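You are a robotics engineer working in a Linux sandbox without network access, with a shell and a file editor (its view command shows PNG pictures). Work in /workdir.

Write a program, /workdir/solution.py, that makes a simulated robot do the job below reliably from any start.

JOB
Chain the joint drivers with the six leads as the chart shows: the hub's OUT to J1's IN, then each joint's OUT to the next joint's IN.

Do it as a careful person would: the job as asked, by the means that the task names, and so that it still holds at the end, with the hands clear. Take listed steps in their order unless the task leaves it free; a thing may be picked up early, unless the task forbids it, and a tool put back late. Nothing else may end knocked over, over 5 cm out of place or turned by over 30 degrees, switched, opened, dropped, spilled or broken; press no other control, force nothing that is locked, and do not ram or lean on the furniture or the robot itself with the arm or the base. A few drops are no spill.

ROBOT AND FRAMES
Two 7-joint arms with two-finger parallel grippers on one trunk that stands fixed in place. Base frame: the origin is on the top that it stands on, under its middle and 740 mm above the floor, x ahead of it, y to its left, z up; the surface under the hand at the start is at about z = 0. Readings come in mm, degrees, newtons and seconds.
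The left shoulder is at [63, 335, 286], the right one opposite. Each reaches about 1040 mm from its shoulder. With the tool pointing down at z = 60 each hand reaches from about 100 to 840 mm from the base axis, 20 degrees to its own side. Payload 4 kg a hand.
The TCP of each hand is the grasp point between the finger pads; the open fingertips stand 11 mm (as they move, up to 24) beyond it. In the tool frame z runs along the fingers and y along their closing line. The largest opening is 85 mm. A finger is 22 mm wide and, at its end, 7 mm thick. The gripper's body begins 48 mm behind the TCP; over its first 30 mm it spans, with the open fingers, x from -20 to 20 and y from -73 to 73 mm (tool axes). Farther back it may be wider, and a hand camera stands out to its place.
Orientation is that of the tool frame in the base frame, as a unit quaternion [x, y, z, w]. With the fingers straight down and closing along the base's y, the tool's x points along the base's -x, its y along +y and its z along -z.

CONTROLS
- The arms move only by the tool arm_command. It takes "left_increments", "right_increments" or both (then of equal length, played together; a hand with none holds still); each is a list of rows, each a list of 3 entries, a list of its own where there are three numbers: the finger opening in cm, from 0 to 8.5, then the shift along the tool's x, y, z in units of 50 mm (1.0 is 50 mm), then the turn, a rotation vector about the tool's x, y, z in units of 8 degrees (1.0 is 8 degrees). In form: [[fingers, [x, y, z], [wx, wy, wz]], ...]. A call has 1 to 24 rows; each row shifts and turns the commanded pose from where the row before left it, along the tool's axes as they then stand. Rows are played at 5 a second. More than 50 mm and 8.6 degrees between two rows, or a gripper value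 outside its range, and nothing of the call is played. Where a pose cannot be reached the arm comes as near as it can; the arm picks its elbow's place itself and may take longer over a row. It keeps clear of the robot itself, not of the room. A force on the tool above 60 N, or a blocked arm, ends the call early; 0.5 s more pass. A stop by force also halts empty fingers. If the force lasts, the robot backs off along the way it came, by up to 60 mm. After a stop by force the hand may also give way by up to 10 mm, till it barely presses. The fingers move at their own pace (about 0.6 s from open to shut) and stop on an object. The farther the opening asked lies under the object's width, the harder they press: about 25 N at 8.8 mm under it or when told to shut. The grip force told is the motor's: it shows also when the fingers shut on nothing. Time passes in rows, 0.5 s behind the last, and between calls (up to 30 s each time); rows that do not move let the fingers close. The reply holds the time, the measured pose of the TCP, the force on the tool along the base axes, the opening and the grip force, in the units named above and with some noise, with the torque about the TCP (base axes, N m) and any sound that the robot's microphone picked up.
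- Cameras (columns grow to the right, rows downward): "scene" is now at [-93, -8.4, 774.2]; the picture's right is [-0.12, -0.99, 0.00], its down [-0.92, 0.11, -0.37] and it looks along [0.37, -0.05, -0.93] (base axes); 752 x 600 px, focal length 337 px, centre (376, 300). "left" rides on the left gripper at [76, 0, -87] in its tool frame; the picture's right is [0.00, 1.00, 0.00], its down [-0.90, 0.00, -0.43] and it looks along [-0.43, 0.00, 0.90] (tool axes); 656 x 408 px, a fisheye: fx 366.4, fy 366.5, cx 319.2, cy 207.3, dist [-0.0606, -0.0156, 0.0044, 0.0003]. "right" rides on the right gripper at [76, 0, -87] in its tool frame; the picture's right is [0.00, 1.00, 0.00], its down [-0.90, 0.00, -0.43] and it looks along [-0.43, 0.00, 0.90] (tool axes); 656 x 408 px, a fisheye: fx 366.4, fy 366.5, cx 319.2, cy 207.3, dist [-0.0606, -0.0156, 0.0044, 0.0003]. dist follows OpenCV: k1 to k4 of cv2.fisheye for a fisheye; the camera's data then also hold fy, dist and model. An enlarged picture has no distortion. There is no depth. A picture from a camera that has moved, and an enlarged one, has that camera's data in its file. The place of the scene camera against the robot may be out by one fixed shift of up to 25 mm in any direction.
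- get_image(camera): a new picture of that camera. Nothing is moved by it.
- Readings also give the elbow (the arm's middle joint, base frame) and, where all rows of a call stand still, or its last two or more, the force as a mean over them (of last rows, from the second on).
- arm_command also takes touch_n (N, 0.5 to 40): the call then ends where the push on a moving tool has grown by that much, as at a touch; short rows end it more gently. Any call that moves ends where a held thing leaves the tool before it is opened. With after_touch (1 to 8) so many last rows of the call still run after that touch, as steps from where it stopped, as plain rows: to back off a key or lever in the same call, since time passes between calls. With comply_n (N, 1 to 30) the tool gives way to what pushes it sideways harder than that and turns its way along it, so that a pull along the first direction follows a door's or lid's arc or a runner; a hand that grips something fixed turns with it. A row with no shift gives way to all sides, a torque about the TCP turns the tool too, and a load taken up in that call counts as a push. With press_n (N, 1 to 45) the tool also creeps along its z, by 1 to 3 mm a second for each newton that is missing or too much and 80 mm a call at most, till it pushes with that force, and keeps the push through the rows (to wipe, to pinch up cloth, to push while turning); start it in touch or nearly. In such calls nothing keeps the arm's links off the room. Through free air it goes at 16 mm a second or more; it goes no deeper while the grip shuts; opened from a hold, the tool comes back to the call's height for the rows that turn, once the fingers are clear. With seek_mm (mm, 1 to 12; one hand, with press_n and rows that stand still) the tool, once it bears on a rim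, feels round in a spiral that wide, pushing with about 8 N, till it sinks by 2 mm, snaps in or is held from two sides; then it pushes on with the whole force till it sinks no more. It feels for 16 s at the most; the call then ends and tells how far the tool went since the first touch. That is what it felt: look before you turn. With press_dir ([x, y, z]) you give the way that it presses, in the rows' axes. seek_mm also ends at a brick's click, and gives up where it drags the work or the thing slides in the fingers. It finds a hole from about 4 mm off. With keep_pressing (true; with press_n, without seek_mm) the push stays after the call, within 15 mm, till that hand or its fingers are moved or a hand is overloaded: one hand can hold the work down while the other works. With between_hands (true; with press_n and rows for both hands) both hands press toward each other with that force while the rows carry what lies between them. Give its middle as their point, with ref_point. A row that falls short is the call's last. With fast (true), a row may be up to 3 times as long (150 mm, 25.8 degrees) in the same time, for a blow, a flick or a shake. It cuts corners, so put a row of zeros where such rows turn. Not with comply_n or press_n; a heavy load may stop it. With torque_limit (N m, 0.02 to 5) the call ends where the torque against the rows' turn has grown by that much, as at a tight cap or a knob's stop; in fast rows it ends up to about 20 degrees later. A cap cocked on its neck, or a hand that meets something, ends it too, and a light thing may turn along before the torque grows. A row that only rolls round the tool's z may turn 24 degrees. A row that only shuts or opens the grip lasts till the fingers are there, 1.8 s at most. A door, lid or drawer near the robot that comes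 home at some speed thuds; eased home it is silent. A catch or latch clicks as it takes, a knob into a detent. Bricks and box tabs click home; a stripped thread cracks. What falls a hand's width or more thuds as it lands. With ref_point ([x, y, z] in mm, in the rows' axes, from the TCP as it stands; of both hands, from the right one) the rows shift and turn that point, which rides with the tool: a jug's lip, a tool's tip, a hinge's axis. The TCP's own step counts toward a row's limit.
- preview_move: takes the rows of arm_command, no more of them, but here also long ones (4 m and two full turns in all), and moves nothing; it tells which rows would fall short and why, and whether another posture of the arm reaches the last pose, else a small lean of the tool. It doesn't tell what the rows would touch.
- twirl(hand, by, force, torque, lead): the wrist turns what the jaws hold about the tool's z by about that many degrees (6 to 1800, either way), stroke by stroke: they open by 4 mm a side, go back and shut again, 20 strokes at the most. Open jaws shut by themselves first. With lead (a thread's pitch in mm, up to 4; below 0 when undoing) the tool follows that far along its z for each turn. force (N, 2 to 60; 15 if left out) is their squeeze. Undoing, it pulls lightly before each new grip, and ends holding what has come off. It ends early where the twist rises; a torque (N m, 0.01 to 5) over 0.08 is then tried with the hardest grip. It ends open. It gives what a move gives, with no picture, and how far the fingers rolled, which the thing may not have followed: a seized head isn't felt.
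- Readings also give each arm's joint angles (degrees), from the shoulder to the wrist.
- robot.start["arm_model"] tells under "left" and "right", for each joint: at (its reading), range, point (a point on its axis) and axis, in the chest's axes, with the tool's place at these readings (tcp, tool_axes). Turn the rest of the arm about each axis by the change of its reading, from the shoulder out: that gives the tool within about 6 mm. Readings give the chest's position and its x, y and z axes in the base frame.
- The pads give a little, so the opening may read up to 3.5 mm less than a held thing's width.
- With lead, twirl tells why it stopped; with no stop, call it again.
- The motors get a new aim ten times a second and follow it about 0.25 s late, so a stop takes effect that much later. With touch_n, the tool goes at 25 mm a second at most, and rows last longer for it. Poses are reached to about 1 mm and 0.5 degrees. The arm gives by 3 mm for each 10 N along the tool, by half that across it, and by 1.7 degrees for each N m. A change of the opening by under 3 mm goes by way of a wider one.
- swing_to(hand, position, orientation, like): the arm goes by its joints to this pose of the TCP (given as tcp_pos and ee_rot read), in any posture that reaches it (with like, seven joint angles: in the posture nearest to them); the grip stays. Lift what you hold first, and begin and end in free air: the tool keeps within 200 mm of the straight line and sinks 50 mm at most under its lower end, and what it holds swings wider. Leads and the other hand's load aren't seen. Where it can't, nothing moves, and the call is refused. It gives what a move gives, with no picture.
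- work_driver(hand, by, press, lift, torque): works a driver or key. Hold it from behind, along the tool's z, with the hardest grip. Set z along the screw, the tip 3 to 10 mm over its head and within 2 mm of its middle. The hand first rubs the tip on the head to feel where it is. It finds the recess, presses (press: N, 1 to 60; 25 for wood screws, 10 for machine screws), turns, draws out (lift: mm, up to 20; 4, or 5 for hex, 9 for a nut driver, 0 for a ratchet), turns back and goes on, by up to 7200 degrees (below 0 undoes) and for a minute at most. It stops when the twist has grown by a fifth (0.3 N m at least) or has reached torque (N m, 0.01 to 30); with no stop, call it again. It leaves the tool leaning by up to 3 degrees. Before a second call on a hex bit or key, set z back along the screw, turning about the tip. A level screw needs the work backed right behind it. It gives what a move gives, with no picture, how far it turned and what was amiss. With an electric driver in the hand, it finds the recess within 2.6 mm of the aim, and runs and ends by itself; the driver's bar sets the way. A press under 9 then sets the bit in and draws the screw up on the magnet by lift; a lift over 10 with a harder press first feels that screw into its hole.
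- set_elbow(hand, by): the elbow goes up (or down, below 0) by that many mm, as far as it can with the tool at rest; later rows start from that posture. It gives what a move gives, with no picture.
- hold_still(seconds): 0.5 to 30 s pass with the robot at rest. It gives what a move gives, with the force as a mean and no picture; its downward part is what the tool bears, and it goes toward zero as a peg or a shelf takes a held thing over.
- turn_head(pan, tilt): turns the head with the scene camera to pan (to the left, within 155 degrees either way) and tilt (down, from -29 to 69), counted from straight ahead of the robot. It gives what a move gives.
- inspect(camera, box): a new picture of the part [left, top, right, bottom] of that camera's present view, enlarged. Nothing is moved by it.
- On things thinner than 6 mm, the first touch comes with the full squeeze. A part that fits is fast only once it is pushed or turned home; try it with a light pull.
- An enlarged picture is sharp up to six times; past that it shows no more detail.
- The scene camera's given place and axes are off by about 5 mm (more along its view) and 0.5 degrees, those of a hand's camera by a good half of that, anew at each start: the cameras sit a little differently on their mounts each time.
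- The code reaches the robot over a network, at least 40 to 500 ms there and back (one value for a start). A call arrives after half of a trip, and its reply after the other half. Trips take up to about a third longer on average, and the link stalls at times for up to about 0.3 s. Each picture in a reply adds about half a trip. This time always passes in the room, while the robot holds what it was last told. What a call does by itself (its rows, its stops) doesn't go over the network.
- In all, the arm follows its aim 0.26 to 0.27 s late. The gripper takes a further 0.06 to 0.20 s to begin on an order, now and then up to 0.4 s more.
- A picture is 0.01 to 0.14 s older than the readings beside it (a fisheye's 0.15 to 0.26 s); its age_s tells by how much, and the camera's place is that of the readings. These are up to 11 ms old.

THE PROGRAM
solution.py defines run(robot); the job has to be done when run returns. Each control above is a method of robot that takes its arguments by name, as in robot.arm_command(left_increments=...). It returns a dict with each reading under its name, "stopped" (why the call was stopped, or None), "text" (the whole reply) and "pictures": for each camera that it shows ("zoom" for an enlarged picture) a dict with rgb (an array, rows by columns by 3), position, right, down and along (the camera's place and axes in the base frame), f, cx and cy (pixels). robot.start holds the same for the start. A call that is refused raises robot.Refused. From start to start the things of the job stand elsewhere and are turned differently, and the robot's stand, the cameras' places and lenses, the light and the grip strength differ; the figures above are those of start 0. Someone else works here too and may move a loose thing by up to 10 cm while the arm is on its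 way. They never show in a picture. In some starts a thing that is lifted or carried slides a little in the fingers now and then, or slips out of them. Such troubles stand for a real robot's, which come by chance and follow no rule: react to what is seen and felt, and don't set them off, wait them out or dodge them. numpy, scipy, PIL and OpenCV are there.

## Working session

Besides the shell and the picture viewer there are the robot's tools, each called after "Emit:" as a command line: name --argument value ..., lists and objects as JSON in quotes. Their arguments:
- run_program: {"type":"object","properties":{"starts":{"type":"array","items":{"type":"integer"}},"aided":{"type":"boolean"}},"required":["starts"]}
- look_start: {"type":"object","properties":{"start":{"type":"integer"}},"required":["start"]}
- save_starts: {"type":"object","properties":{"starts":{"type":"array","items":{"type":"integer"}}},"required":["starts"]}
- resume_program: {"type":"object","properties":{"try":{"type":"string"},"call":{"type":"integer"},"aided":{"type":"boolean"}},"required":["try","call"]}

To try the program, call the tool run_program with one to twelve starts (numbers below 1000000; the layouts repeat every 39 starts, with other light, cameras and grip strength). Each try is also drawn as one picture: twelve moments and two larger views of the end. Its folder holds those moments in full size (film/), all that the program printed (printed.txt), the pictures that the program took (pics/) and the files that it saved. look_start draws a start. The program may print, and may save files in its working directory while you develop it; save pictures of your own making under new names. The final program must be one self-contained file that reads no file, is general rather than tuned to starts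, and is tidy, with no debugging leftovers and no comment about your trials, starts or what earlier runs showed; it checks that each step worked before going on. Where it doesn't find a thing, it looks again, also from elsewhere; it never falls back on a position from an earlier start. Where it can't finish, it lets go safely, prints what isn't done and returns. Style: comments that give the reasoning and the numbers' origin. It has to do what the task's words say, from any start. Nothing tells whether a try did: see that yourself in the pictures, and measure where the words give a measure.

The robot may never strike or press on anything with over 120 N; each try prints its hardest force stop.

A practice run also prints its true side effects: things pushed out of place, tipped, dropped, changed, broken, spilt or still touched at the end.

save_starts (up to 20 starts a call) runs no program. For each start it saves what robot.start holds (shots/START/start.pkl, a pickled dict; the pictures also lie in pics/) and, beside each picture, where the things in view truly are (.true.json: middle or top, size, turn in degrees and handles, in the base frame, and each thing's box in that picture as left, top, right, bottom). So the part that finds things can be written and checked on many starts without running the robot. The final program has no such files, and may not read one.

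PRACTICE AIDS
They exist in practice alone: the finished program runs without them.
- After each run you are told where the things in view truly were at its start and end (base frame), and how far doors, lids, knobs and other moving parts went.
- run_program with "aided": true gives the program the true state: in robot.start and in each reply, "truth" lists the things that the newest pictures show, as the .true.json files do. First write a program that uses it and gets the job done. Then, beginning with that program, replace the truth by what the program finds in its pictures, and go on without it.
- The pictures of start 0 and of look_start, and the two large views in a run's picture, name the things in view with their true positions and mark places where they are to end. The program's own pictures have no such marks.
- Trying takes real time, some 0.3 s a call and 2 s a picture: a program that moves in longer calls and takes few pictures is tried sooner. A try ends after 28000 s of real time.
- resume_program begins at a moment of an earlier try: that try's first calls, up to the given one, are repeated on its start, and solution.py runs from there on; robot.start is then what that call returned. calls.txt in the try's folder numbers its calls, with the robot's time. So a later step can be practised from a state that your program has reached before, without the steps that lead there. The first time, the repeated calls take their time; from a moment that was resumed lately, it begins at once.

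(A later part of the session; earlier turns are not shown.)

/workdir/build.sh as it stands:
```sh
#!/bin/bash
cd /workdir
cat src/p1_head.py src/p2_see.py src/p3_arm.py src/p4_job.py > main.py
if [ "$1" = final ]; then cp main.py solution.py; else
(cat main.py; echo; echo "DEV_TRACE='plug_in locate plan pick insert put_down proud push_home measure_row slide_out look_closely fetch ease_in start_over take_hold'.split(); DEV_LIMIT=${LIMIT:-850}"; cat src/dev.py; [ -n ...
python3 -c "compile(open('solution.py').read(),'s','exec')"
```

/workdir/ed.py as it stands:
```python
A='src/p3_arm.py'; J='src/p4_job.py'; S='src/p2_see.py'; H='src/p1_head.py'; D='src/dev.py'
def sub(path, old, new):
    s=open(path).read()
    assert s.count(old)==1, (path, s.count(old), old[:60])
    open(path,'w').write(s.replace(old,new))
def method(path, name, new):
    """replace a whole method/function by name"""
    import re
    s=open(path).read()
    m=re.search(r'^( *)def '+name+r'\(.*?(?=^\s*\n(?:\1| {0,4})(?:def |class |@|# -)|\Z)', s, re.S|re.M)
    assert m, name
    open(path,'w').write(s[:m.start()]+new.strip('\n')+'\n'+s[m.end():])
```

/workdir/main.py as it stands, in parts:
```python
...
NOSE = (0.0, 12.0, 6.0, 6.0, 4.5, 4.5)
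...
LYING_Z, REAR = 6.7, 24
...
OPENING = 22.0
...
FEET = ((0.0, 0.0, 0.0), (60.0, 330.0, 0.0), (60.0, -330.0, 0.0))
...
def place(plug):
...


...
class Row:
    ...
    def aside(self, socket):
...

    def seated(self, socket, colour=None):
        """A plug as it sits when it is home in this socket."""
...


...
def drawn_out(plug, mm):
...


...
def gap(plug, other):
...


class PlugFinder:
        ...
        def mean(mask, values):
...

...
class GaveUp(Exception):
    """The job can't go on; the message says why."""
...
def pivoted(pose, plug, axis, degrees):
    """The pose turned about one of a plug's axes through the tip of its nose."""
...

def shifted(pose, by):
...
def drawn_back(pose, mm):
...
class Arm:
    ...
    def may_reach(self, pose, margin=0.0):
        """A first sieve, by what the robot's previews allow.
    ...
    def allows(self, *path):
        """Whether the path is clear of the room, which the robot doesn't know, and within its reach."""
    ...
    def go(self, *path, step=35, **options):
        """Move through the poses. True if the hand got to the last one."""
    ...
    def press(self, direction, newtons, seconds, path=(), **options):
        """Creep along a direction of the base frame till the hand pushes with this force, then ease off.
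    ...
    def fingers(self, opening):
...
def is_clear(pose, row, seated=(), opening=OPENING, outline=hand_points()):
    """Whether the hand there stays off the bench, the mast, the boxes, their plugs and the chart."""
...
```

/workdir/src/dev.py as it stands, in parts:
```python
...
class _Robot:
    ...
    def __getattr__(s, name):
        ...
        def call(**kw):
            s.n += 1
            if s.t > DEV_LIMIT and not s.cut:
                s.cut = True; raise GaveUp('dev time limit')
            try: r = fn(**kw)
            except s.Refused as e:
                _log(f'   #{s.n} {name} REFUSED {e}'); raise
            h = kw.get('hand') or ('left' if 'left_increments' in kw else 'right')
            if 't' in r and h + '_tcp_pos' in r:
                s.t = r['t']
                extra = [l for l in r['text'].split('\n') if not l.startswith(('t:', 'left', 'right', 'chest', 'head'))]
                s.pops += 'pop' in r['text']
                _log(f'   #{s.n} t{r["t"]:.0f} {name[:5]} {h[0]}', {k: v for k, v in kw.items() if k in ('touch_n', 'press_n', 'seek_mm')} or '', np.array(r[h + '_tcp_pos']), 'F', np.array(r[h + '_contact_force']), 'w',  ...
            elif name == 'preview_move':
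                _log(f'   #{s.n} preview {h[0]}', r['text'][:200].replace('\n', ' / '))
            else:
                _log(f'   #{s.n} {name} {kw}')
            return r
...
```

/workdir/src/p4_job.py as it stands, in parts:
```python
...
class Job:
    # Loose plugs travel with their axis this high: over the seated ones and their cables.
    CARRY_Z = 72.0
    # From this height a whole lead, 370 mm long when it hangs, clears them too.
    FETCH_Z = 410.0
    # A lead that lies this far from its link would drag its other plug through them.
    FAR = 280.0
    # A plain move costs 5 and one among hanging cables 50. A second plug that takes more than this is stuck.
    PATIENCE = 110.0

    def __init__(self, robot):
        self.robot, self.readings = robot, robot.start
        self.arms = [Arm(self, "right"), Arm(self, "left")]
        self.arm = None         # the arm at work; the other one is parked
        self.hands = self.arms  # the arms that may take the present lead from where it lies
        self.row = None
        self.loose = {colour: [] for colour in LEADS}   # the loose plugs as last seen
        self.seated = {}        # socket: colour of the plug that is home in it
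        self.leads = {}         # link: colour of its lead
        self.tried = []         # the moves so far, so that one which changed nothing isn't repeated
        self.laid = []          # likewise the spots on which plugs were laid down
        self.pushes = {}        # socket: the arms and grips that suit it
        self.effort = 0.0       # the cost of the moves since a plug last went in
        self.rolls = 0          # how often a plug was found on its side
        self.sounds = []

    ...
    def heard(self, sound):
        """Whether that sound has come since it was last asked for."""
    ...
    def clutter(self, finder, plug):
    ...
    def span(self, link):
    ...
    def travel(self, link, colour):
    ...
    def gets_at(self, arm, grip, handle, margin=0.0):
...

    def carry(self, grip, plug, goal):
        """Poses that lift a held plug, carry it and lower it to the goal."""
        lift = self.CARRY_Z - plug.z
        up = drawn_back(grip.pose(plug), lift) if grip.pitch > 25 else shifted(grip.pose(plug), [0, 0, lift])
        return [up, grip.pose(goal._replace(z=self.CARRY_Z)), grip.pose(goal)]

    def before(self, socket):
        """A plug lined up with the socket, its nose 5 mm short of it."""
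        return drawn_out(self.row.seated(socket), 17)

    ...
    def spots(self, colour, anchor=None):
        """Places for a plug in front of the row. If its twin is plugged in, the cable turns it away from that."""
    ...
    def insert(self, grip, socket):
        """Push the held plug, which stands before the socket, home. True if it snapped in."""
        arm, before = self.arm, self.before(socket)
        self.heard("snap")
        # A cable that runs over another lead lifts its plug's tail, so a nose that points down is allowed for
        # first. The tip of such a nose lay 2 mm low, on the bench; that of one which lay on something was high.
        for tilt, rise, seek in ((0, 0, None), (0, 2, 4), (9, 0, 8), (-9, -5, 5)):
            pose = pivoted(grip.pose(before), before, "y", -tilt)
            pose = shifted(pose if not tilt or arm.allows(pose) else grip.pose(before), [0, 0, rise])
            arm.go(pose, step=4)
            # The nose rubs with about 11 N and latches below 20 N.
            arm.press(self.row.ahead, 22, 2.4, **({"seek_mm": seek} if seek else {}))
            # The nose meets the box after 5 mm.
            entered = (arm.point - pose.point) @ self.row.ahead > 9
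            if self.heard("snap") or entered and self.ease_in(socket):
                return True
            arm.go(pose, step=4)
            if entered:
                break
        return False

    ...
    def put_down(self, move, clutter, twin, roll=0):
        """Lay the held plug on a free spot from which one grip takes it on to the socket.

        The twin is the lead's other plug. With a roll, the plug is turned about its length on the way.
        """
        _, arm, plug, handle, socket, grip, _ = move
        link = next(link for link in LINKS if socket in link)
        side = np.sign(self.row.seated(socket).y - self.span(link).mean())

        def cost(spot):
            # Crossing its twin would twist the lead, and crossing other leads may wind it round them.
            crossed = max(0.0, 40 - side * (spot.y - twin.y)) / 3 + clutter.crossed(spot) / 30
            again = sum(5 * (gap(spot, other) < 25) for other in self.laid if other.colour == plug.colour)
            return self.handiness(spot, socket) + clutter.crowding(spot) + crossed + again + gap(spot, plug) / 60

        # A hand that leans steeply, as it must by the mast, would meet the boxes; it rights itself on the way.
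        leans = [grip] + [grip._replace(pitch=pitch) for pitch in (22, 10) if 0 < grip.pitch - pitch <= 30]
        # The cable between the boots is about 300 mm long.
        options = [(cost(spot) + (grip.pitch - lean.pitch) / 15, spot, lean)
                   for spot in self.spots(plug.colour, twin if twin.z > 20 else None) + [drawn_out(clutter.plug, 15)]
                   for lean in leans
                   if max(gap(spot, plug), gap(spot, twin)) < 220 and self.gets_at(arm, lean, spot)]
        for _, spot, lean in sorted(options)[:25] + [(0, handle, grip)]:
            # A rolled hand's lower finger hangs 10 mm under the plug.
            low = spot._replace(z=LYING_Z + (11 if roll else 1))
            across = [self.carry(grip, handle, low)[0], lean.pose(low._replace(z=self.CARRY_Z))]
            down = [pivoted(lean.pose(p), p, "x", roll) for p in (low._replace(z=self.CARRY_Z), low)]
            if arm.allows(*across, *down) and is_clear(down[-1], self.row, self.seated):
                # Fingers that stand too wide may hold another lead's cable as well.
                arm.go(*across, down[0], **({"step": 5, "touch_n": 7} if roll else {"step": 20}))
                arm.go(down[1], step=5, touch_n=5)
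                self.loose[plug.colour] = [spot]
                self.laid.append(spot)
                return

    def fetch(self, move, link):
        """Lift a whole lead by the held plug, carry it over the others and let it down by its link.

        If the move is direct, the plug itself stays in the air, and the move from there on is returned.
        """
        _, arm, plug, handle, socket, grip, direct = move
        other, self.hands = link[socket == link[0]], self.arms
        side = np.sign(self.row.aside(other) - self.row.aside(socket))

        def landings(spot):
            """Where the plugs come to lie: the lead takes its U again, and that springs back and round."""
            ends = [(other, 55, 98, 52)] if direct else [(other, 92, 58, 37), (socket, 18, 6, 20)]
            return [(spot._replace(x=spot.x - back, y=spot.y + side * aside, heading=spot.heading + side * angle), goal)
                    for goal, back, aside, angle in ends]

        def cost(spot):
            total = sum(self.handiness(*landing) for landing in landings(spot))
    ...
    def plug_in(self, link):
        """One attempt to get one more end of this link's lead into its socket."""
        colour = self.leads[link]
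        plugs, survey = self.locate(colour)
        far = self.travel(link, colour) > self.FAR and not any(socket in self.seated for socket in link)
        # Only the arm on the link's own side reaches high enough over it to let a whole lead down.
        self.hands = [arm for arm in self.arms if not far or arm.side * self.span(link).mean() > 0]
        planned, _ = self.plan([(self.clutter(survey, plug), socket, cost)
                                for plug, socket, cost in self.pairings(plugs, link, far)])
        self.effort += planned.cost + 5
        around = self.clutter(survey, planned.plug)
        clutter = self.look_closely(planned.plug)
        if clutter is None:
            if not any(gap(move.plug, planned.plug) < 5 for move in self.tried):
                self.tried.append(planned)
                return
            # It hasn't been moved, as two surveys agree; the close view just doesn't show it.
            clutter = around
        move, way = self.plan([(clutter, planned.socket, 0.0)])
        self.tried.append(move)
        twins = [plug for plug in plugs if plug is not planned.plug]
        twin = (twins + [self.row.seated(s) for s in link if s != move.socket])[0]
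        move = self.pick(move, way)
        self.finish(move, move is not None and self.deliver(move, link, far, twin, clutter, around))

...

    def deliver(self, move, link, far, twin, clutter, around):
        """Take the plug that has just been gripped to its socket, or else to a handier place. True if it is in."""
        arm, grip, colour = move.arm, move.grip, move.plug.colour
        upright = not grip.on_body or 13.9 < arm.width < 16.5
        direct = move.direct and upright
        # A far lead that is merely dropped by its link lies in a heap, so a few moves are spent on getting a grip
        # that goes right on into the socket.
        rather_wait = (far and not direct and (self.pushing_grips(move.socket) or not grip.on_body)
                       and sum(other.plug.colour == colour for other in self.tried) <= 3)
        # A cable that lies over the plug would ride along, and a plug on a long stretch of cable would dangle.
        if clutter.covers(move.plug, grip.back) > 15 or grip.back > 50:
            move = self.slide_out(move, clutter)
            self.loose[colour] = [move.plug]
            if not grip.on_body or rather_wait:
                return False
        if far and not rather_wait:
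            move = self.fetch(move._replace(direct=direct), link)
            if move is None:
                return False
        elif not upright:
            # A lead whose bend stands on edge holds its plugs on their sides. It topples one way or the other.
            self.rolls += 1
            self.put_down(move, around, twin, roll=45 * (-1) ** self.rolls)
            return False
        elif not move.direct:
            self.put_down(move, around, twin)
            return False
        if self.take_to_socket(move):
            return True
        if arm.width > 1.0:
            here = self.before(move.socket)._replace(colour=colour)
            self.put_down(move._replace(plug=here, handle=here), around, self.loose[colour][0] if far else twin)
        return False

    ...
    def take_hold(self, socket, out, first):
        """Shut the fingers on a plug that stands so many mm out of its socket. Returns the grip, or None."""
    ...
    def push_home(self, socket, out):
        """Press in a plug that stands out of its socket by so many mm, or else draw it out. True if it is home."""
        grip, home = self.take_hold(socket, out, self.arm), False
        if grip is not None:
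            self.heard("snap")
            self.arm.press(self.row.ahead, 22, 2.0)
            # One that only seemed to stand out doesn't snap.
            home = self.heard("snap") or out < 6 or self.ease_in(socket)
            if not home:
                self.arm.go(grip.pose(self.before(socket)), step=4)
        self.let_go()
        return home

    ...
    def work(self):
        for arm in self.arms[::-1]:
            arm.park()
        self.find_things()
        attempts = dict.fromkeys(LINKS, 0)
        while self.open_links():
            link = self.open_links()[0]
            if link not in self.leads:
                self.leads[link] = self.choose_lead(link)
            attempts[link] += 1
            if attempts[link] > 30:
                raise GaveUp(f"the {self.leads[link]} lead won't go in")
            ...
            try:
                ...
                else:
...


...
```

```bash
cd /workdir && cat > tmp/e1.py <<'EOF'
from ed import *
method(J,'carry','''
    def carry(self, grip, plug, goal):
        """Poses that lift a held plug, carry it and lower it to the goal."""
        lift, over = self.CARRY_Z - plug.z, goal._replace(z=self.CARRY_Z)
        up = drawn_back(grip.pose(plug), lift) if grip.pitch > 25 else shifted(grip.pose(plug), [0, 0, lift])
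        # The straight way to a socket right before an arm's foot would graze that foot.
        tight = any(np.hypot(goal.x - x, goal.y - y) < 160 for x, y, _ in FEET[1:])
        return [up, *map(grip.pose, [over._replace(y=plug.y)] * tight + [over, goal])]
''')
sub(J,'self.ease_in(socket):\n                return True','self.ease_in(grip, socket):\n                return True')
sub(J,'out < 6 or self.ease_in(socket)','out < 6 or self.ease_in(grip, socket)')
method(J,'ease_in','''
    def ease_in(self, grip, socket):
        """Free a nose that has wedged part way in, as one does that is over 5 degrees askew. True if it snaps."""
        arm, home = self.arm, self.row.seated(socket)
        # Rocked the one way, the plug lines up; rocked the other way, the socket turns it in the pads.
        for angle in (-11, 11):
            rocked = (pivoted(arm.pose, drawn_out(home, NOSE[1]), "y", share * angle) for share in (1, 0.5))
            pose = next(filter(arm.allows, rocked), None)
            if pose is not None:
                arm.press(self.row.ahead, 24, 0.8, [pose, arm.pose])
                if self.heard("snap"):
                    return True
        # At this force it creeps in the pads, which leaves it free to line up.
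        arm.press(self.row.ahead, 38, 1.6)
        if self.heard("snap"):
            return True
        # By now it has crept so far that the hand meets the box. The socket holds it while the hand grips anew.
        arm.fingers(OPENING)
        arm.go(grip.pose(drawn_out(home, 6)), step=4)
        arm.fingers(0.0)
        arm.press(self.row.ahead, 24, 2.0)
        return self.heard("snap")
''')
sub(J,'''            # Crossing its twin would twist the lead, and crossing other leads may wind it round them.
            crossed = max(0.0, 40 - side * (spot.y - twin.y)) / 3 + clutter.crossed(spot) / 30
''','''            # Crossing its twin would twist the lead, and crossing other leads may wind it round them.
            crossed = max(0.0, (90 if anchor else 40) - side * (spot.y - twin.y)) / 3 + clutter.crossed(spot) / 30
''')
sub(J,'''        side = np.sign(self.row.seated(socket).y - self.span(link).mean())

        def cost(spot):
            # Crossing''','''        side = np.sign(self.row.seated(socket).y - self.span(link).mean())
        anchor = twin if any(end in self.seated for end in link) else None

        def descent(spot, lean):
            # A rolled hand's lower finger hangs 10 mm under the plug.
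            levels = (spot._replace(z=z) for z in (self.CARRY_Z, LYING_Z + (11 if roll else 1)))
            return [pivoted(lean.pose(level), level, "x", roll) for level in levels]

        def cost(spot):
            # Crossing''')
sub(J,'''                   for spot in self.spots(plug.colour, twin if twin.z > 20 else None) + [drawn_out(clutter.plug, 15)]
                   for lean in leans
                   if max(gap(spot, plug), gap(spot, twin)) < 220 and self.gets_at(arm, lean, spot)]
        for _, spot, lean in sorted(options)[:25] + [(0, handle, grip)]:
            # A rolled hand's lower finger hangs 10 mm under the plug.
            low = spot._replace(z=LYING_Z + (11 if roll else 1))
            across = [self.carry(grip, handle, low)[0], lean.pose(low._replace(z=self.CARRY_Z))]
            down = [pivoted(lean.pose(p), p, "x", roll) for p in (low._replace(z=self.CARRY_Z), low)]
            if arm.allows(*across, *down) and is_clear(down[-1], self.row, self.seated):
''','''                   for spot in self.spots(plug.colour, anchor) + [drawn_out(clutter.plug, 15)] for lean in leans
                   if max(gap(spot, plug), gap(spot, twin)) < 220 and self.gets_at(arm, lean, spot)
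                   and all(arm.may_reach(pose) and is_clear(pose, self.row, self.seated) for pose in descent(spot, lean))]
        for _, spot, lean in sorted(options)[:25] + [(0, handle, grip)]:
            across = [self.carry(grip, handle, spot)[0], lean.pose(spot._replace(z=self.CARRY_Z))]
            down = descent(spot, lean)
            if arm.allows(*across, *down) and is_clear(down[-1], self.row, self.seated):
''')
sub(J,'''                self.laid.append(spot)
                return
''','''                self.laid.append(spot)
                return
        if roll:
            self.put_down(move, clutter, twin)
''')
sub(J,'''        other, self.hands = link[socket == link[0]], self.arms
        side = np.sign(self.row.aside(other) - self.row.aside(socket))
''','''        other, self.hands, self.effort = link[socket == link[0]], self.arms, 0.0
        side = np.sign(self.row.aside(other) - self.row.aside(socket))
        # With the inner socket filled first, the other plug would be pushed toward an arm's foot.
        direct = direct and side * self.span(link).mean() < 0
''')
sub(J,'''        far = self.travel(link, colour) > self.FAR and not any(socket in self.seated for socket in link)
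        # Only the arm on the link's own side reaches high enough over it to let a whole lead down.
        self.hands = [arm for arm in self.arms if not far or arm.side * self.span(link).mean() > 0]
''','''        far = self.travel(link, colour) > self.FAR and not any(socket in self.seated for socket in link)
        # Only the arm on the link's own side reaches high enough over it to let a whole lead down.
        self.hands = [arm for arm in self.arms if not far or arm.side * self.span(link).mean() > 0]
        # Hanging also undoes a twist or a heap.
        whole = far or self.effort > self.PATIENCE
''')
sub(J,'self.deliver(move, link, far, twin, clutter, around))','self.deliver(move, link, whole, twin, clutter, around))')
sub(J,'''    def deliver(self, move, link, far, twin, clutter, around):
        """Take the plug that has just been gripped to its socket, or else to a handier place. True if it is in."""
''','''    def deliver(self, move, link, whole, twin, clutter, around):
        """Take the plug that has just been gripped to its socket, or else to a handier place. True if it is in.

        Whole tells whether all of the lead is to be lifted on the way.
        """
''')
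sub(J,'rather_wait = (far and not direct','rather_wait = (whole and not direct')
sub(J,'if far and not rather_wait:','if whole and not rather_wait:')
sub(J,'self.loose[colour][0] if far else twin','self.loose[colour][0] if whole else twin')
sub(J,'''            self.rolls += 1
''','''            self.rolls += 1
            self.effort += 20
''')
sub(J,'attempts[link] > 30','attempts[link] > 40')
sub(J,"A second plug that takes more than this is stuck.","A plug that takes more than this is stuck.")
sub(J,'''        self.effort = 0.0
        grip = self.take_hold(socket, 0.0''','''        self.effort = 0.0
        grip = self.take_hold(socket, 0.0''')
sub(D,"s.cut = True; raise GaveUp('dev time limit')","s.cut = True; raise s.Refused('dev time limit')")
EOF
python3 tmp/e1.py 2>&1 || PYTHONPATH=. python3 tmp/e1.py; grep -n "def put_down" -A48 src/p4_job.py; cat tmp/rp.py | head -40
```

```text
441:    def put_down(self, move, clutter, twin, roll=0):
442-        """Lay the held plug on a free spot from which one grip takes it on to the socket.
443-
444-        The twin is the lead's other plug. With a roll, the plug is turned about its length on the way.
445-        """
446-        _, arm, plug, handle, socket, grip, _ = move
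447-        link = next(link for link in LINKS if socket in link)
448-        side = np.sign(self.row.seated(socket).y - self.span(link).mean())
449-        anchor = twin if any(end in self.seated for end in link) else None
450-
451-        def descent(spot, lean):
452-            # A rolled hand's lower finger hangs 10 mm under the plug.
453-            levels = (spot._replace(z=z) for z in (self.CARRY_Z, LYING_Z + (11 if roll else 1)))
454-            return [pivoted(lean.pose(level), level, "x", roll) for level in levels]
455-
456-        def cost(spot):
457-            # Crossing its twin would twist the lead, and crossing other leads may wind it round them.
458-            crossed = max(0.0, (90 if anchor else 40) - side * (spot.y - twin.y)) / 3 + clutter.crossed(spot) / 30
459-            again = sum(5 * (gap(spot, other) < 25) for other in self.laid if other.colour == plug.colour)
460-            return self.handiness(spot, socket) + clutter.crowding(spot) + crossed + again + gap(spot, plug) / 60
461-
462-        # A hand that leans steeply, as it must by the mast, would meet the boxes; it rights itself on the way.
463-        leans = [grip] + [grip._replace(pitch=pitch) for pitch in (22, 10) if 0 < grip.pitch - pitch <= 30]
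464-        # The cable between the boots is about 300 mm long.
465-        options = [(cost(spot) + (grip.pitch - lean.pitch) / 15, spot, lean)
466-                   for spot in self.spots(plug.colour, anchor) + [drawn_out(clutter.plug, 15)] for lean in leans
467-                   if max(gap(spot, plug), gap(spot, twin)) < 220 and self.gets_at(arm, lean, spot)
468-                   and all(arm.may_reach(pose) and is_clear(pose, self.row, self.seated) for pose in descent(spot, lean))]
469-        for _, spot, lean in sorted(options)[:25] + [(0, handle, grip)]:
470-            across = [self.carry(grip, handle, spot)[0], lean.pose(spot._replace(z=self.CARRY_Z))]
471-            down = descent(spot, lean)
472-            if arm.allows(*across, *down) and is_clear(down[-1], self.row, self.seated):
473-                # Fingers that stand too wide may hold another lead's cable as well.
474-                arm.go(*across, down[0], **({"step": 5, "touch_n": 7} if roll else {"step": 20}))
475-                arm.go(down[1], step=5, touch_n=5)
476-                self.loose[plug.colour] = [spot]
477-                self.laid.append(spot)
478-                return
479-        if roll:
480-            self.put_down(move, clutter, twin)
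481-
482-    def fetch(self, move, link):
483-        """Lift a whole lead by the held plug, carry it over the others and let it down by its link.
484-
485-        If the move is direct, the plug itself stays in the air, and the move from there on is returned.
486-        """
487-        _, arm, plug, handle, socket, grip, direct = move
488-        other, self.hands, self.effort = link[socket == link[0]], self.arms, 0.0
489-        side = np.sign(self.row.aside(other) - self.row.aside(socket))
# offline replay of planning situations from dev logs
import sys,json,glob,re,pickle
sys.path.insert(0,'/workdir')
from main import *
st=pickle.load(open('/workdir/shots/0/start.pkl','rb'))
class R: start=st
CT=np.array([[0,1,0],[-0.9,0,-0.43],[-0.43,0,0.9]]); _E={}
def load(f):
    d=json.load(open(f[:-4]+'.json')); d['rgb']=cv2.imread(f)[:,:,::-1].copy()
    run=f.split('/pics')[0]
    if run not in _E:
        l=[l for l in open(run+'/dev.log') if l.startswith('ROW')][0]
        _E[run]=eval(l[l.index(') [')+2:].replace('array','np.array'))
    e=_E[run][int('left' in f.split('/')[-1])] if 'scene' not in f and 'zoom' not in f else None
    return Picture(d, (0,0,0) if e is None else np.array([d['right'],d['down'],d['along']]).T@CT@e)
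def cases(run):
    """yield (attempt, job, clutter, socket, line) at each pick"""
    lines=open(f'/workdir/runs/{run}/dev.log').read().split('\n')
    m=re.search(r'ROW Row\(\[ *(\S+) +(\S+).*?\],(\S+)\)','\n'.join(lines)); row=Row((float(m[1]),float(m[2])),float(m[3]),"HUB J2 J1 J4 J3 J6 J5".split())
    pics=[f for f in sorted(glob.glob(f'/workdir/runs/{run}/pics/*.png'),key=lambda f:int(f.split('/')[-1].split('_')[0])) if not f.split('/')[-1].startswith('000')]
    job=Job(R); job.row=row; k=-1; n=-1
    for l in lines:
        if re.search(r'#\d+ (get_image|inspect)',l): k+=1
        if l.startswith('> plug_in'): n+=1
        if l.startswith('< insert True'): job.seated[socket]=col
        m=re.match(r"> pick M\(\S+ (\w+) (\w+)\((\S+?),(\S+?),.*?\('(\w+)', '(\w+)'\)",l)
        if m:
            col=[c for c in LEADS if c.startswith(m[2])][0]; x,y=float(m[3]),float(m[4]); socket=(m[5],m[6])
            job.leads[next(k for k in LINKS if socket in k)]=col
            job.arm=job.arms[m[1]=='left']
            def get(k=k,x=x,y=y,col=col):
                pic=load(pics[k]); plan=Plan(pic,(x-40,y,LYING_Z),(240,300),0.7)
                plan.hide([row.point(a, b, z) for a in (0, 65) for b in (-320, 320) for z in (0, BOX_TOP)])
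                for s in job.seated: plan.hide(on_plug(row.seated(s), corners((-30, 0, 9, 9, 7, 7))))
                f=PlugFinder(plan,wood_tint(pic,row)); ps=f.find(col,0.25)
                return job.clutter(f,min(ps,key=lambda p:np.hypot(p.x-x,p.y-y))) if ps else None
            yield n,job,get,socket,l
```

```bash
cd /workdir && LIMIT=2000 ./build.sh && python3 -m pyflakes main.py
```

```text
python3.13: No module named pyflakes
```

Emit:
run_program --starts '[43,48,113,99,86,88,91,65,51,53,61,66]'

```text
start 43: the program ran to its end; ended at 1432 s after 941 calls; force stops 0; side effects: none; picture: runs/028_start43/film.png
truly, at the start (base frame, mm): red lead middle [52.0, 291.0, 3.0]; red plug middle [159.0, 273.0, 7.0], turned -113.0 degrees; red plug middle [139.0, 225.0, 7.0], turned -113.0 degrees; white lead middle [11.0, 174.0, 3.0]; white plug middle [119.0, 176.0, 7.0], turned -104.0 degrees; white plug middle [107.0, 125.0, 7.0], turned -104.0 degrees; blue lead middle [56.0, 10.0, 3.0]; blue plug middle [147.0, 69.0, 7.0], turned -71.0 degrees; blue plug middle [164.0, 20.0, 7.0], turned -71.0 degrees; yellow lead middle [2.0, -49.0, 4.0]; yellow plug middle [108.0, -21.0, 7.0], turned -87.0 degrees; yellow plug middle [107.0, -73.0, 7.0], turned -89.0 degrees; green lead middle [55.0, -176.0, 3.0]; green plug middle [158.0, -147.0, 7.0], turned -85.0 degrees; green plug middle [163.0, -199.0, 7.0], turned -85.0 degrees; purple lead middle [-27.0, -241.0, 3.0]
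truly, at the end (base frame, mm): red lead middle [107.0, -223.0, 21.0]; red plug middle [207.0, -164.0, 40.0], turned -90.0 degrees; red plug middle [207.0, -286.0, 41.0], turned -90.0 degrees; white lead middle [109.0, 171.0, 22.0]; white plug middle [207.0, 248.0, 40.0], turned -90.0 degrees; white plug middle [207.0, 94.0, 40.0], turned -90.0 degrees; blue lead middle [106.0, 119.0, 21.0]; blue plug middle [207.0, 180.0, 40.0], turned -90.0 degrees; blue plug middle [207.0, 58.0, 40.0], turned -90.0 degrees; yellow lead middle [120.0, 33.0, 24.0]; yellow plug middle [207.0, 144.0, 40.0], turned -90.0 degrees; yellow plug middle [207.0, -78.0, 40.0], turned -90.0 degrees; green lead middle [108.0, -44.0, 21.0]; green plug middle [207.0, 8.0, 40.0], turned -90.0 degrees; green plug middle [207.0, -114.0, 40.0], turned -90.0 degrees; purple lead middle [121.0, -138.0, 22.0]
The chain is complete.
seated 12 pops 0 t 1431 insert:12 plug_in:20 put_down:7 fetch:1 slide_out:1 tried 20

start 48: the program ran to its end; ended at 869 s after 593 calls; force stops 0; side effects: none; picture: runs/028_start48/film.png
truly, at the start (base frame, mm): red lead middle [-85.0, 176.0, 3.0]; red plug middle [22.0, 195.0, 7.0], turned -93.0 degrees; red plug middle [19.0, 143.0, 7.0], turned -94.0 degrees; white lead middle [31.0, 133.0, 3.0]; white plug middle [135.0, 165.0, 7.0], turned -87.0 degrees; white plug middle [138.0, 113.0, 7.0], turned -87.0 degrees; blue lead middle [47.0, 28.0, 4.0]; blue plug middle [146.0, 74.0, 7.0], turned -79.0 degrees; blue plug middle [156.0, 23.0, 7.0], turned -82.0 degrees; yellow lead middle [30.0, -38.0, 4.0]; yellow plug middle [135.0, -14.0, 7.0], turned -93.0 degrees; yellow plug middle [135.0, -66.0, 7.0], turned -89.0 degrees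; green lead middle [42.0, -149.0, 3.0]; green plug middle [151.0, -145.0, 7.0], turned -102.0 degrees; green plug middle [139.0, -196.0, 7.0], turned -102.0 degrees; purple lead middle [59.0, -317.0, 3.0]
truly, at the end (base frame, mm): red lead middle [107.0, -227.0, 19.0]; red plug middle [207.0, -164.0, 40.0], turned -90.0 degrees; red plug middle [207.0, -286.0, 40.0], turned -90.0 degrees; white lead middle [110.0, 172.0, 20.0]; white plug middle [207.0, 248.0, 40.0], turned -90.0 degrees; white plug middle [207.0, 94.0, 40.0], turned -90.0 degrees; blue lead middle [106.0, 117.0, 21.0]; blue plug middle [207.0, 180.0, 40.0], turned -90.0 degrees; blue plug middle [207.0, 58.0, 40.0], turned -91.0 degrees; yellow lead middle [121.0, 33.0, 22.0]; yellow plug middle [207.0, 144.0, 41.0], turned -89.0 degrees; yellow plug middle [207.0, -78.0, 40.0], turned -90.0 degrees; green lead middle [107.0, -53.0, 21.0]; green plug middle [207.0, 8.0, 40.0], turned -90.0 degrees; green plug middle [207.0, -114.0, 40.0], turned -90.0 degrees; purple lead middle [119.0, -139.0, 27.0]
The chain is complete.
seated 12 pops 0 t 868 insert:12 plug_in:17 put_down:4 slide_out:2 fetch:1 tried 17

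start 113: the program ran to its end; ended at 1090 s after 725 calls; force stops 0; side effects: none; picture: runs/028_start113/film.png
truly, at the start (base frame, mm): red lead middle [27.0, 213.0, 3.0]; red plug middle [135.0, 217.0, 7.0], turned -102.0 degrees; red plug middle [125.0, 166.0, 7.0], turned -102.0 degrees; white lead middle [18.0, 57.0, 3.0]; white plug middle [110.0, 114.0, 7.0], turned -73.0 degrees; white plug middle [126.0, 64.0, 7.0], turned -73.0 degrees; blue lead middle [-15.0, -33.0, 3.0]; blue plug middle [94.0, -40.0, 7.0], turned -80.0 degrees; yellow lead middle [73.0, -76.0, 3.0]; yellow plug middle [180.0, -47.0, 7.0], turned -96.0 degrees; yellow plug middle [175.0, -98.0, 7.0], turned -96.0 degrees; green lead middle [37.0, -149.0, 3.0]; green plug middle [145.0, -161.0, 7.0], turned -111.0 degrees; green plug middle [126.0, -210.0, 7.0], turned -111.0 degrees; purple lead middle [66.0, -266.0, 3.0]; purple plug middle [173.0, -284.0, 7.0], turned -113.0 degrees
truly, at the end (base frame, mm): red lead middle [107.0, -274.0, 20.0]; red plug middle [207.0, -214.0, 40.0], turned -90.0 degrees; red plug middle [206.0, -336.0, 41.0], turned -90.0 degrees; white lead middle [110.0, 121.0, 21.0]; white plug middle [207.0, 198.0, 40.0], turned -90.0 degrees; white plug middle [207.0, 44.0, 40.0], turned -90.0 degrees; blue lead middle [106.0, 68.0, 20.0]; blue plug middle [207.0, 130.0, 40.0], turned -88.0 degrees; blue plug middle [207.0, 8.0, 40.0], turned -90.0 degrees; yellow lead middle [120.0, -20.0, 24.0]; yellow plug middle [207.0, 94.0, 40.0], turned -90.0 degrees; yellow plug middle [207.0, -128.0, 39.0], turned -90.0 degrees; green lead middle [107.0, -102.0, 21.0]; green plug middle [207.0, -42.0, 40.0], turned -90.0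 degrees; green plug middle [207.0, -164.0, 40.0], turned -90.0 degrees; purple lead middle [119.0, -189.0, 25.0]
The chain is complete.
seated 12 pops 0 t 1089 insert:12 plug_in:20 put_down:6 slide_out:1 fetch:1 tried 20

start 99: the program ran to its end; ended at 1021 s after 682 calls; force stops 0; side effects: none; picture: runs/028_start99/film.png
truly, at the start (base frame, mm): red lead middle [62.0, 138.0, 3.0]; red plug middle [132.0, 221.0, 7.0], turned -54.0 degrees; red plug middle [162.0, 179.0, 7.0], turned -54.0 degrees; white lead middle [-19.0, 47.0, 3.0]; white plug middle [88.0, 65.0, 7.0], turned -95.0 degrees; white plug middle [84.0, 14.0, 7.0], turned -95.0 degrees; blue lead middle [34.0, -111.0, 4.0]; blue plug middle [106.0, -31.0, 7.0], turned -53.0 degrees; blue plug middle [136.0, -73.0, 7.0], turned -58.0 degrees; yellow lead middle [66.0, -163.0, 4.0]; yellow plug middle [173.0, -137.0, 7.0], turned -86.0 degrees; yellow plug middle [168.0, -186.0, 7.0], turned -91.0 degrees; green lead middle [60.0, -249.0, 3.0]; green plug middle [168.0, -233.0, 7.0], turned -93.0 degrees; green plug middle [161.0, -284.0, 7.0], turned -98.0 degrees; purple lead middle [60.0, -397.0, 3.0]
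truly, at the end (base frame, mm): red lead middle [62.0, 138.0, 3.0]; red plug middle [132.0, 221.0, 7.0], turned -54.0 degrees; red plug middle [162.0, 179.0, 7.0], turned -54.0 degrees; white lead middle [110.0, 72.0, 19.0]; white plug middle [207.0, 148.0, 40.0], turned -90.0 degrees; white plug middle [207.0, -6.0, 40.0], turned -90.0 degrees; blue lead middle [106.0, 19.0, 22.0]; blue plug middle [207.0, 80.0, 40.0], turned -90.0 degrees; blue plug middle [207.0, -42.0, 41.0], turned -91.0 degrees; yellow lead middle [121.0, -65.0, 23.0]; yellow plug middle [207.0, 44.0, 40.0], turned -90.0 degrees; yellow plug middle [207.0, -178.0, 40.0], turned -90.0 degrees; green lead middle [107.0, -152.0, 21.0]; green plug middle [207.0, -92.0, 40.0], turned -90.0 degrees; green plug middle [207.0, -214.0, 40.0], turned -90.0 degrees; purple lead middle [60.0, -397.0, 3.0]
Stopped: no hand gets at the purple plug
Not plugged: J4 OUT, J5 IN, J5 OUT, J6 IN
seated 8 pops 1 t 1021 put_down:5 plug_in:17 insert:9 slide_out:4 fetch:1 start_over:1 tried 17

start 86: the program ran to its end; ended at 919 s after 630 calls; force stops 0; side effects: none; picture: runs/028_start86/film.png
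truly, at the start (base frame, mm): red lead middle [65.0, 200.0, 3.0]; red plug middle [156.0, 259.0, 7.0], turned -71.0 degrees; red plug middle [173.0, 210.0, 7.0], turned -71.0 degrees; white lead middle [-47.0, 115.0, 3.0]; white plug middle [54.0, 154.0, 7.0], turned -83.0 degrees; white plug middle [60.0, 102.0, 7.0], turned -83.0 degrees; blue lead middle [-10.0, 25.0, 3.0]; blue plug middle [92.0, 61.0, 7.0], turned -84.0 degrees; blue plug middle [97.0, 9.0, 7.0], turned -84.0 degrees; yellow lead middle [31.0, -91.0, 3.0]; yellow plug middle [108.0, -29.0, 7.0], turned -73.0 degrees; yellow plug middle [147.0, -74.0, 7.0], turned -72.0 degrees; green lead middle [25.0, -139.0, 5.0]; green plug middle [133.0, -152.0, 7.0], turned -108.0 degrees; green plug middle [118.0, -189.0, 7.0], turned -107.0 degrees; purple lead middle [52.0, -330.0, 3.0]
truly, at the end (base frame, mm): red lead middle [108.0, -228.0, 20.0]; red plug middle [207.0, -164.0, 40.0], turned -90.0 degrees; red plug middle [207.0, -286.0, 41.0], turned -90.0 degrees; white lead middle [110.0, 171.0, 21.0]; white plug middle [207.0, 248.0, 40.0], turned -89.0 degrees; white plug middle [207.0, 94.0, 40.0], turned -90.0 degrees; blue lead middle [106.0, 118.0, 21.0]; blue plug middle [207.0, 180.0, 40.0], turned -90.0 degrees; blue plug middle [206.0, 58.0, 40.0], turned -90.0 degrees; yellow lead middle [119.0, 34.0, 26.0]; yellow plug middle [207.0, 144.0, 40.0], turned -90.0 degrees; yellow plug middle [207.0, -77.0, 40.0], turned -92.0 degrees; green lead middle [107.0, -53.0, 22.0]; green plug middle [207.0, 8.0, 40.0], turned -90.0 degrees; green plug middle [207.0, -114.0, 40.0], turned -90.0 degrees; purple lead middle [119.0, -139.0, 29.0]
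The chain is complete.
seated 12 pops 0 t 919 insert:12 plug_in:18 put_down:6 fetch:1 tried 18

start 88: the program ran to its end; ended at 1095 s after 631 calls; force stops 0; side effects: none; picture: runs/028_start88/film.png
truly, at the start (base frame, mm): red lead middle [15.0, 230.0, 3.0]; red plug middle [120.0, 254.0, 7.0], turned -91.0 degrees; red plug middle [120.0, 202.0, 7.0], turned -91.0 degrees; white lead middle [-16.0, 51.0, 3.0]; white plug middle [69.0, 118.0, 7.0], turned -66.0 degrees; white plug middle [90.0, 71.0, 7.0], turned -66.0 degrees; blue lead middle [71.0, 50.0, 8.0]; blue plug middle [175.0, 66.0, 7.0], turned -93.0 degrees; blue plug middle [173.0, 14.0, 7.0], turned -93.0 degrees; yellow lead middle [70.0, -60.0, 3.0]; yellow plug middle [176.0, -83.0, 7.0], turned -116.0 degrees; yellow plug middle [153.0, -130.0, 7.0], turned -116.0 degrees; green lead middle [-15.0, -187.0, 3.0]; green plug middle [93.0, -182.0, 7.0], turned -102.0 degrees; green plug middle [83.0, -233.0, 7.0], turned -102.0 degrees; purple lead middle [52.0, -342.0, 3.0]
truly, at the end (base frame, mm): red lead middle [107.0, -275.0, 20.0]; red plug middle [207.0, -214.0, 40.0], turned -90.0 degrees; red plug middle [207.0, -336.0, 40.0], turned -90.0 degrees; white lead middle [110.0, 122.0, 20.0]; white plug middle [207.0, 198.0, 40.0], turned -90.0 degrees; white plug middle [207.0, 44.0, 39.0], turned -91.0 degrees; blue lead middle [107.0, 73.0, 26.0]; blue plug middle [207.0, 130.0, 40.0], turned -90.0 degrees; blue plug middle [207.0, 8.0, 40.0], turned -90.0 degrees; yellow lead middle [120.0, -17.0, 22.0]; yellow plug middle [207.0, 94.0, 40.0], turned -90.0 degrees; yellow plug middle [207.0, -128.0, 40.0], turned -90.0 degrees; green lead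 middle [107.0, -101.0, 21.0]; green plug middle [207.0, -42.0, 40.0], turned -90.0 degrees; green plug middle [207.0, -164.0, 40.0], turned -90.0 degrees; purple lead middle [120.0, -188.0, 25.0]
The chain is complete.
seated 12 pops 0 t 1094 insert:13 plug_in:20 slide_out:6 put_down:1 fetch:2 tried 20

start 91: the program ran to its end; ended at 1256 s after 915 calls; force stops 0; side effects: none; picture: runs/028_start91/film.png
truly, at the start (base frame, mm): red lead middle [32.0, 277.0, 3.0]; red plug middle [140.0, 268.0, 7.0], turned -109.0 degrees; red plug middle [123.0, 219.0, 7.0], turned -109.0 degrees; white lead middle [42.0, 127.0, 3.0]; white plug middle [141.0, 173.0, 7.0], turned -79.0 degrees; white plug middle [150.0, 121.0, 7.0], turned -79.0 degrees; blue lead middle [-20.0, 43.0, 3.0]; blue plug middle [87.0, 63.0, 7.0], turned -93.0 degrees; blue plug middle [84.0, 11.0, 7.0], turned -93.0 degrees; yellow lead middle [52.0, -35.0, 3.0]; yellow plug middle [154.0, 9.0, 7.0], turned -85.0 degrees; yellow plug middle [158.0, -43.0, 7.0], turned -85.0 degrees; green lead middle [60.0, -193.0, 3.0]; green plug middle [142.0, -122.0, 7.0], turned -63.0 degrees; green plug middle [165.0, -169.0, 7.0], turned -64.0 degrees; purple lead middle [17.0, -255.0, 4.0]
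truly, at the end (base frame, mm): red lead middle [108.0, -226.0, 19.0]; red plug middle [207.0, -164.0, 40.0], turned -90.0 degrees; red plug middle [207.0, -286.0, 40.0], turned -90.0 degrees; white lead middle [110.0, 172.0, 21.0]; white plug middle [207.0, 248.0, 40.0], turned -89.0 degrees; white plug middle [207.0, 94.0, 40.0], turned -90.0 degrees; blue lead middle [106.0, 120.0, 21.0]; blue plug middle [207.0, 180.0, 40.0], turned -90.0 degrees; blue plug middle [207.0, 58.0, 40.0], turned -90.0 degrees; yellow lead middle [119.0, 31.0, 26.0]; yellow plug middle [207.0, 144.0, 40.0], turned -90.0 degrees; yellow plug middle [207.0, -78.0, 40.0], turned -91.0 degrees; green lead middle [107.0, -53.0, 22.0]; green plug middle [207.0, 8.0, 40.0], turned -90.0 degrees; green plug middle [207.0, -114.0, 40.0], turned -90.0 degrees; purple lead middle [119.0, -139.0, 27.0]
The chain is complete.
seated 12 pops 2 t 1255 insert:15 plug_in:20 push_home:2 put_down:5 fetch:1 tried 20

start 65: the program ran to its end; ended at 718 s after 406 calls; force stops 0; side effects: none; picture: runs/028_start65/film.png
truly, at the start (base frame, mm): red lead middle [-2.0, 260.0, 3.0]; red plug middle [107.0, 259.0, 7.0], turned -104.0 degrees; red plug middle [94.0, 209.0, 7.0], turned -104.0 degrees; white lead middle [47.0, 103.0, 3.0]; white plug middle [142.0, 155.0, 7.0], turned -75.0 degrees; white plug middle [155.0, 105.0, 7.0], turned -75.0 degrees; blue lead middle [40.0, 35.0, 4.0]; blue plug middle [146.0, 63.0, 7.0], turned -88.0 degrees; blue plug middle [144.0, 11.0, 7.0], turned -91.0 degrees; yellow lead middle [12.0, -20.0, 4.0]; yellow plug middle [115.0, -38.0, 7.0], turned -114.0 degrees; yellow plug middle [103.0, -84.0, 7.0], turned -113.0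 degrees; green lead middle [24.0, -170.0, 3.0]; green plug middle [125.0, -129.0, 7.0], turned -82.0 degrees; green plug middle [132.0, -181.0, 7.0], turned -82.0 degrees; purple lead middle [61.0, -298.0, 3.0]
truly, at the end (base frame, mm): red lead middle [107.0, -227.0, 19.0]; red plug middle [207.0, -164.0, 40.0], turned -90.0 degrees; red plug middle [207.0, -286.0, 40.0], turned -90.0 degrees; white lead middle [110.0, 174.0, 20.0]; white plug middle [207.0, 248.0, 40.0], turned -90.0 degrees; white plug middle [207.0, 94.0, 40.0], turned -90.0 degrees; blue lead middle [118.0, 118.0, 23.0]; blue plug middle [207.0, 180.0, 40.0], turned -90.0 degrees; blue plug middle [207.0, 58.0, 40.0], turned -90.0 degrees; yellow lead middle [119.0, 38.0, 25.0]; yellow plug middle [206.0, 143.0, 40.0], turned -87.0 degrees; yellow plug middle [207.0, -78.0, 40.0], turned -91.0 degrees; green lead middle [107.0, -52.0, 22.0]; green plug middle [207.0, 8.0, 40.0], turned -90.0 degrees; green plug middle [207.0, -114.0, 41.0], turned -90.0 degrees; purple lead middle [119.0, -139.0, 28.0]
The chain is complete.
seated 12 pops 0 t 717 insert:12 plug_in:13 put_down:1 fetch:1 tried 13

start 51: the program ran to its end; ended at 879 s after 498 calls; force stops 0; side effects: none; picture: runs/028_start51/film.png
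truly, at the start (base frame, mm): red lead middle [95.0, 269.0, 3.0]; red plug middle [193.0, 316.0, 7.0], turned -78.0 degrees; red plug middle [203.0, 266.0, 7.0], turned -78.0 degrees; white lead middle [89.0, 101.0, 3.0]; white plug middle [173.0, 170.0, 7.0], turned -63.0 degrees; white plug middle [194.0, 123.0, 7.0], turned -68.0 degrees; blue lead middle [50.0, 17.0, 3.0]; blue plug middle [150.0, 43.0, 7.0], turned -91.0 degrees; blue plug middle [160.0, 3.0, 7.0], turned -85.0 degrees; yellow lead middle [45.0, -50.0, 3.0]; yellow plug middle [153.0, -38.0, 7.0], turned -98.0 degrees; yellow plug middle [146.0, -89.0, 7.0], turned -98.0 degrees; green lead middle [48.0, -167.0, 3.0]; green plug middle [154.0, -144.0, 7.0], turned -92.0 degrees; green plug middle [152.0, -196.0, 7.0], turned -92.0 degrees; purple lead middle [86.0, -254.0, 3.0]
truly, at the end (base frame, mm): red lead middle [157.0, -226.0, 19.0]; red plug middle [257.0, -164.0, 40.0], turned -90.0 degrees; red plug middle [257.0, -286.0, 40.0], turned -90.0 degrees; white lead middle [160.0, 169.0, 20.0]; white plug middle [257.0, 248.0, 40.0], turned -89.0 degrees; white plug middle [257.0, 94.0, 40.0], turned -90.0 degrees; blue lead middle [156.0, 120.0, 22.0]; blue plug middle [257.0, 180.0, 40.0], turned -90.0 degrees; blue plug middle [257.0, 58.0, 40.0], turned -90.0 degrees; yellow lead middle [169.0, 33.0, 25.0]; yellow plug middle [257.0, 144.0, 40.0], turned -89.0 degrees; yellow plug middle [257.0, -78.0, 41.0], turned -91.0 degrees; green lead middle [157.0, -53.0, 21.0]; green plug middle [257.0, 8.0, 40.0], turned -90.0 degrees; green plug middle [257.0, -114.0, 40.0], turned -90.0 degrees; purple lead middle [169.0, -139.0, 28.0]
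The chain is complete.
seated 12 pops 0 t 878 insert:12 plug_in:12 fetch:1 tried 12

start 53: the program ran to its end; ended at 932 s after 543 calls; force stops 0; side effects: none; picture: runs/028_start53/film.png
truly, at the start (base frame, mm): red lead middle [97.0, 265.0, 3.0]; red plug middle [206.0, 269.0, 7.0], turned -102.0 degrees; red plug middle [195.0, 218.0, 7.0], turned -102.0 degrees; white lead middle [86.0, 164.0, 3.0]; white plug middle [194.0, 174.0, 7.0], turned -99.0 degrees; white plug middle [186.0, 123.0, 7.0], turned -99.0 degrees; blue lead middle [89.0, 30.0, 4.0]; blue plug middle [193.0, 72.0, 7.0], turned -81.0 degrees; blue plug middle [193.0, 23.0, 7.0], turned -78.0 degrees; yellow lead middle [37.0, -29.0, 5.0]; yellow plug middle [143.0, -27.0, 7.0], turned -103.0 degrees; yellow plug middle [136.0, -76.0, 7.0], turned -104.0 degrees; green lead middle [113.0, -105.0, 3.0]; green plug middle [222.0, -117.0, 7.0], turned -114.0 degrees; green plug middle [201.0, -165.0, 7.0], turned -114.0 degrees; purple lead middle [28.0, -268.0, 3.0]
truly, at the end (base frame, mm): red lead middle [158.0, -226.0, 19.0]; red plug middle [257.0, -164.0, 40.0], turned -90.0 degrees; red plug middle [257.0, -286.0, 40.0], turned -90.0 degrees; white lead middle [160.0, 175.0, 21.0]; white plug middle [257.0, 248.0, 40.0], turned -90.0 degrees; white plug middle [257.0, 94.0, 40.0], turned -90.0 degrees; blue lead middle [169.0, 119.0, 22.0]; blue plug middle [257.0, 180.0, 40.0], turned -89.0 degrees; blue plug middle [257.0, 58.0, 40.0], turned -90.0 degrees; yellow lead middle [170.0, 39.0, 24.0]; yellow plug middle [257.0, 144.0, 40.0], turned -89.0 degrees; yellow plug middle [257.0, -77.0, 40.0], turned -92.0 degrees; green lead middle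 [157.0, -56.0, 21.0]; green plug middle [257.0, 8.0, 40.0], turned -90.0 degrees; green plug middle [257.0, -114.0, 40.0], turned -90.0 degrees; purple lead middle [169.0, -139.0, 27.0]
The chain is complete.
seated 12 pops 0 t 931 insert:13 plug_in:13 fetch:1 slide_out:1 tried 13

start 61: the program ran to its end; ended at 728 s after 441 calls; force stops 0; side effects: none; picture: runs/028_start61/film.png
truly, at the start (base frame, mm): red lead middle [31.0, 278.0, 3.0]; red plug middle [139.0, 294.0, 7.0], turned -95.0 degrees; red plug middle [134.0, 243.0, 7.0], turned -95.0 degrees; white lead middle [52.0, 122.0, 3.0]; white plug middle [145.0, 177.0, 7.0], turned -74.0 degrees; white plug middle [160.0, 127.0, 7.0], turned -73.0 degrees; blue lead middle [107.0, 42.0, 3.0]; blue plug middle [214.0, 66.0, 7.0], turned -89.0 degrees; blue plug middle [211.0, 14.0, 7.0], turned -96.0 degrees; yellow lead middle [39.0, -49.0, 3.0]; yellow plug middle [142.0, -27.0, 7.0], turned -92.0 degrees; yellow plug middle [146.0, -75.0, 7.0], turned -96.0 degrees; green lead middle [125.0, -129.0, 3.0]; green plug middle [231.0, -108.0, 7.0], turned -92.0 degrees; green plug middle [229.0, -160.0, 7.0], turned -95.0 degrees; purple lead middle [47.0, -203.0, 3.0]
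truly, at the end (base frame, mm): red lead middle [157.0, -226.0, 19.0]; red plug middle [257.0, -164.0, 40.0], turned -90.0 degrees; red plug middle [257.0, -286.0, 40.0], turned -90.0 degrees; white lead middle [160.0, 171.0, 21.0]; white plug middle [257.0, 248.0, 40.0], turned -90.0 degrees; white plug middle [257.0, 94.0, 40.0], turned -90.0 degrees; blue lead middle [156.0, 119.0, 22.0]; blue plug middle [257.0, 180.0, 40.0], turned -90.0 degrees; blue plug middle [257.0, 58.0, 41.0], turned -90.0 degrees; yellow lead middle [170.0, 34.0, 25.0]; yellow plug middle [257.0, 144.0, 40.0], turned -90.0 degrees; yellow plug middle [257.0, -78.0, 40.0], turned -90.0 degrees; green lead middle [156.0, -53.0, 20.0]; green plug middle [257.0, 8.0, 40.0], turned -90.0 degrees; green plug middle [257.0, -114.0, 39.0], turned -90.0 degrees; purple lead middle [169.0, -139.0, 27.0]
The chain is complete.
seated 12 pops 0 t 727 insert:12 plug_in:12 fetch:1 tried 12

start 66: the program ran to its end; ended at 736 s after 433 calls; force stops 0; side effects: none; picture: runs/028_start66/film.png
truly, at the start (base frame, mm): red lead middle [19.0, 95.0, 5.0]; red plug middle [98.0, 172.0, 7.0], turned -62.0 degrees; red plug middle [129.0, 113.0, 7.0], turned -66.0 degrees; white lead middle [23.0, 56.0, 5.0]; white plug middle [135.0, 48.0, 7.0], turned -107.0 degrees; white plug middle [111.0, 0.0, 7.0], turned -106.0 degrees; blue lead middle [121.0, 56.0, 3.0]; blue plug middle [224.0, 23.0, 7.0], turned -121.0 degrees; blue plug middle [197.0, -21.0, 7.0], turned -121.0 degrees; yellow lead middle [119.0, -154.0, 3.0]; yellow plug middle [217.0, -107.0, 7.0], turned -79.0 degrees; yellow plug middle [228.0, -158.0, 7.0], turned -79.0 degrees; green lead middle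 [104.0, -255.0, 3.0]; green plug middle [202.0, -210.0, 7.0], turned -80.0 degrees; green plug middle [212.0, -261.0, 7.0], turned -80.0 degrees; purple lead middle [121.0, -416.0, 3.0]
truly, at the end (base frame, mm): red lead middle [158.0, -327.0, 19.0]; red plug middle [257.0, -264.0, 40.0], turned -90.0 degrees; red plug middle [257.0, -386.0, 40.0], turned -90.0 degrees; white lead middle [159.0, 72.0, 23.0]; white plug middle [257.0, 148.0, 40.0], turned -90.0 degrees; white plug middle [257.0, -6.0, 40.0], turned -90.0 degrees; blue lead middle [157.0, 19.0, 21.0]; blue plug middle [257.0, 80.0, 40.0], turned -90.0 degrees; blue plug middle [257.0, -42.0, 40.0], turned -90.0 degrees; yellow lead middle [170.0, -67.0, 25.0]; yellow plug middle [257.0, 44.0, 40.0], turned -90.0 degrees; yellow plug middle [257.0, -178.0, 40.0], turned -90.0 degrees; green lead middle [157.0, -153.0, 21.0]; green plug middle [257.0, -92.0, 40.0], turned -90.0 degrees; green plug middle [257.0, -214.0, 40.0], turned -90.0 degrees; purple lead middle [169.0, -239.0, 27.0]
The chain is complete.
seated 12 pops 0 t 736 insert:12 plug_in:13 put_down:1 fetch:1 slide_out:1 tried 13
```

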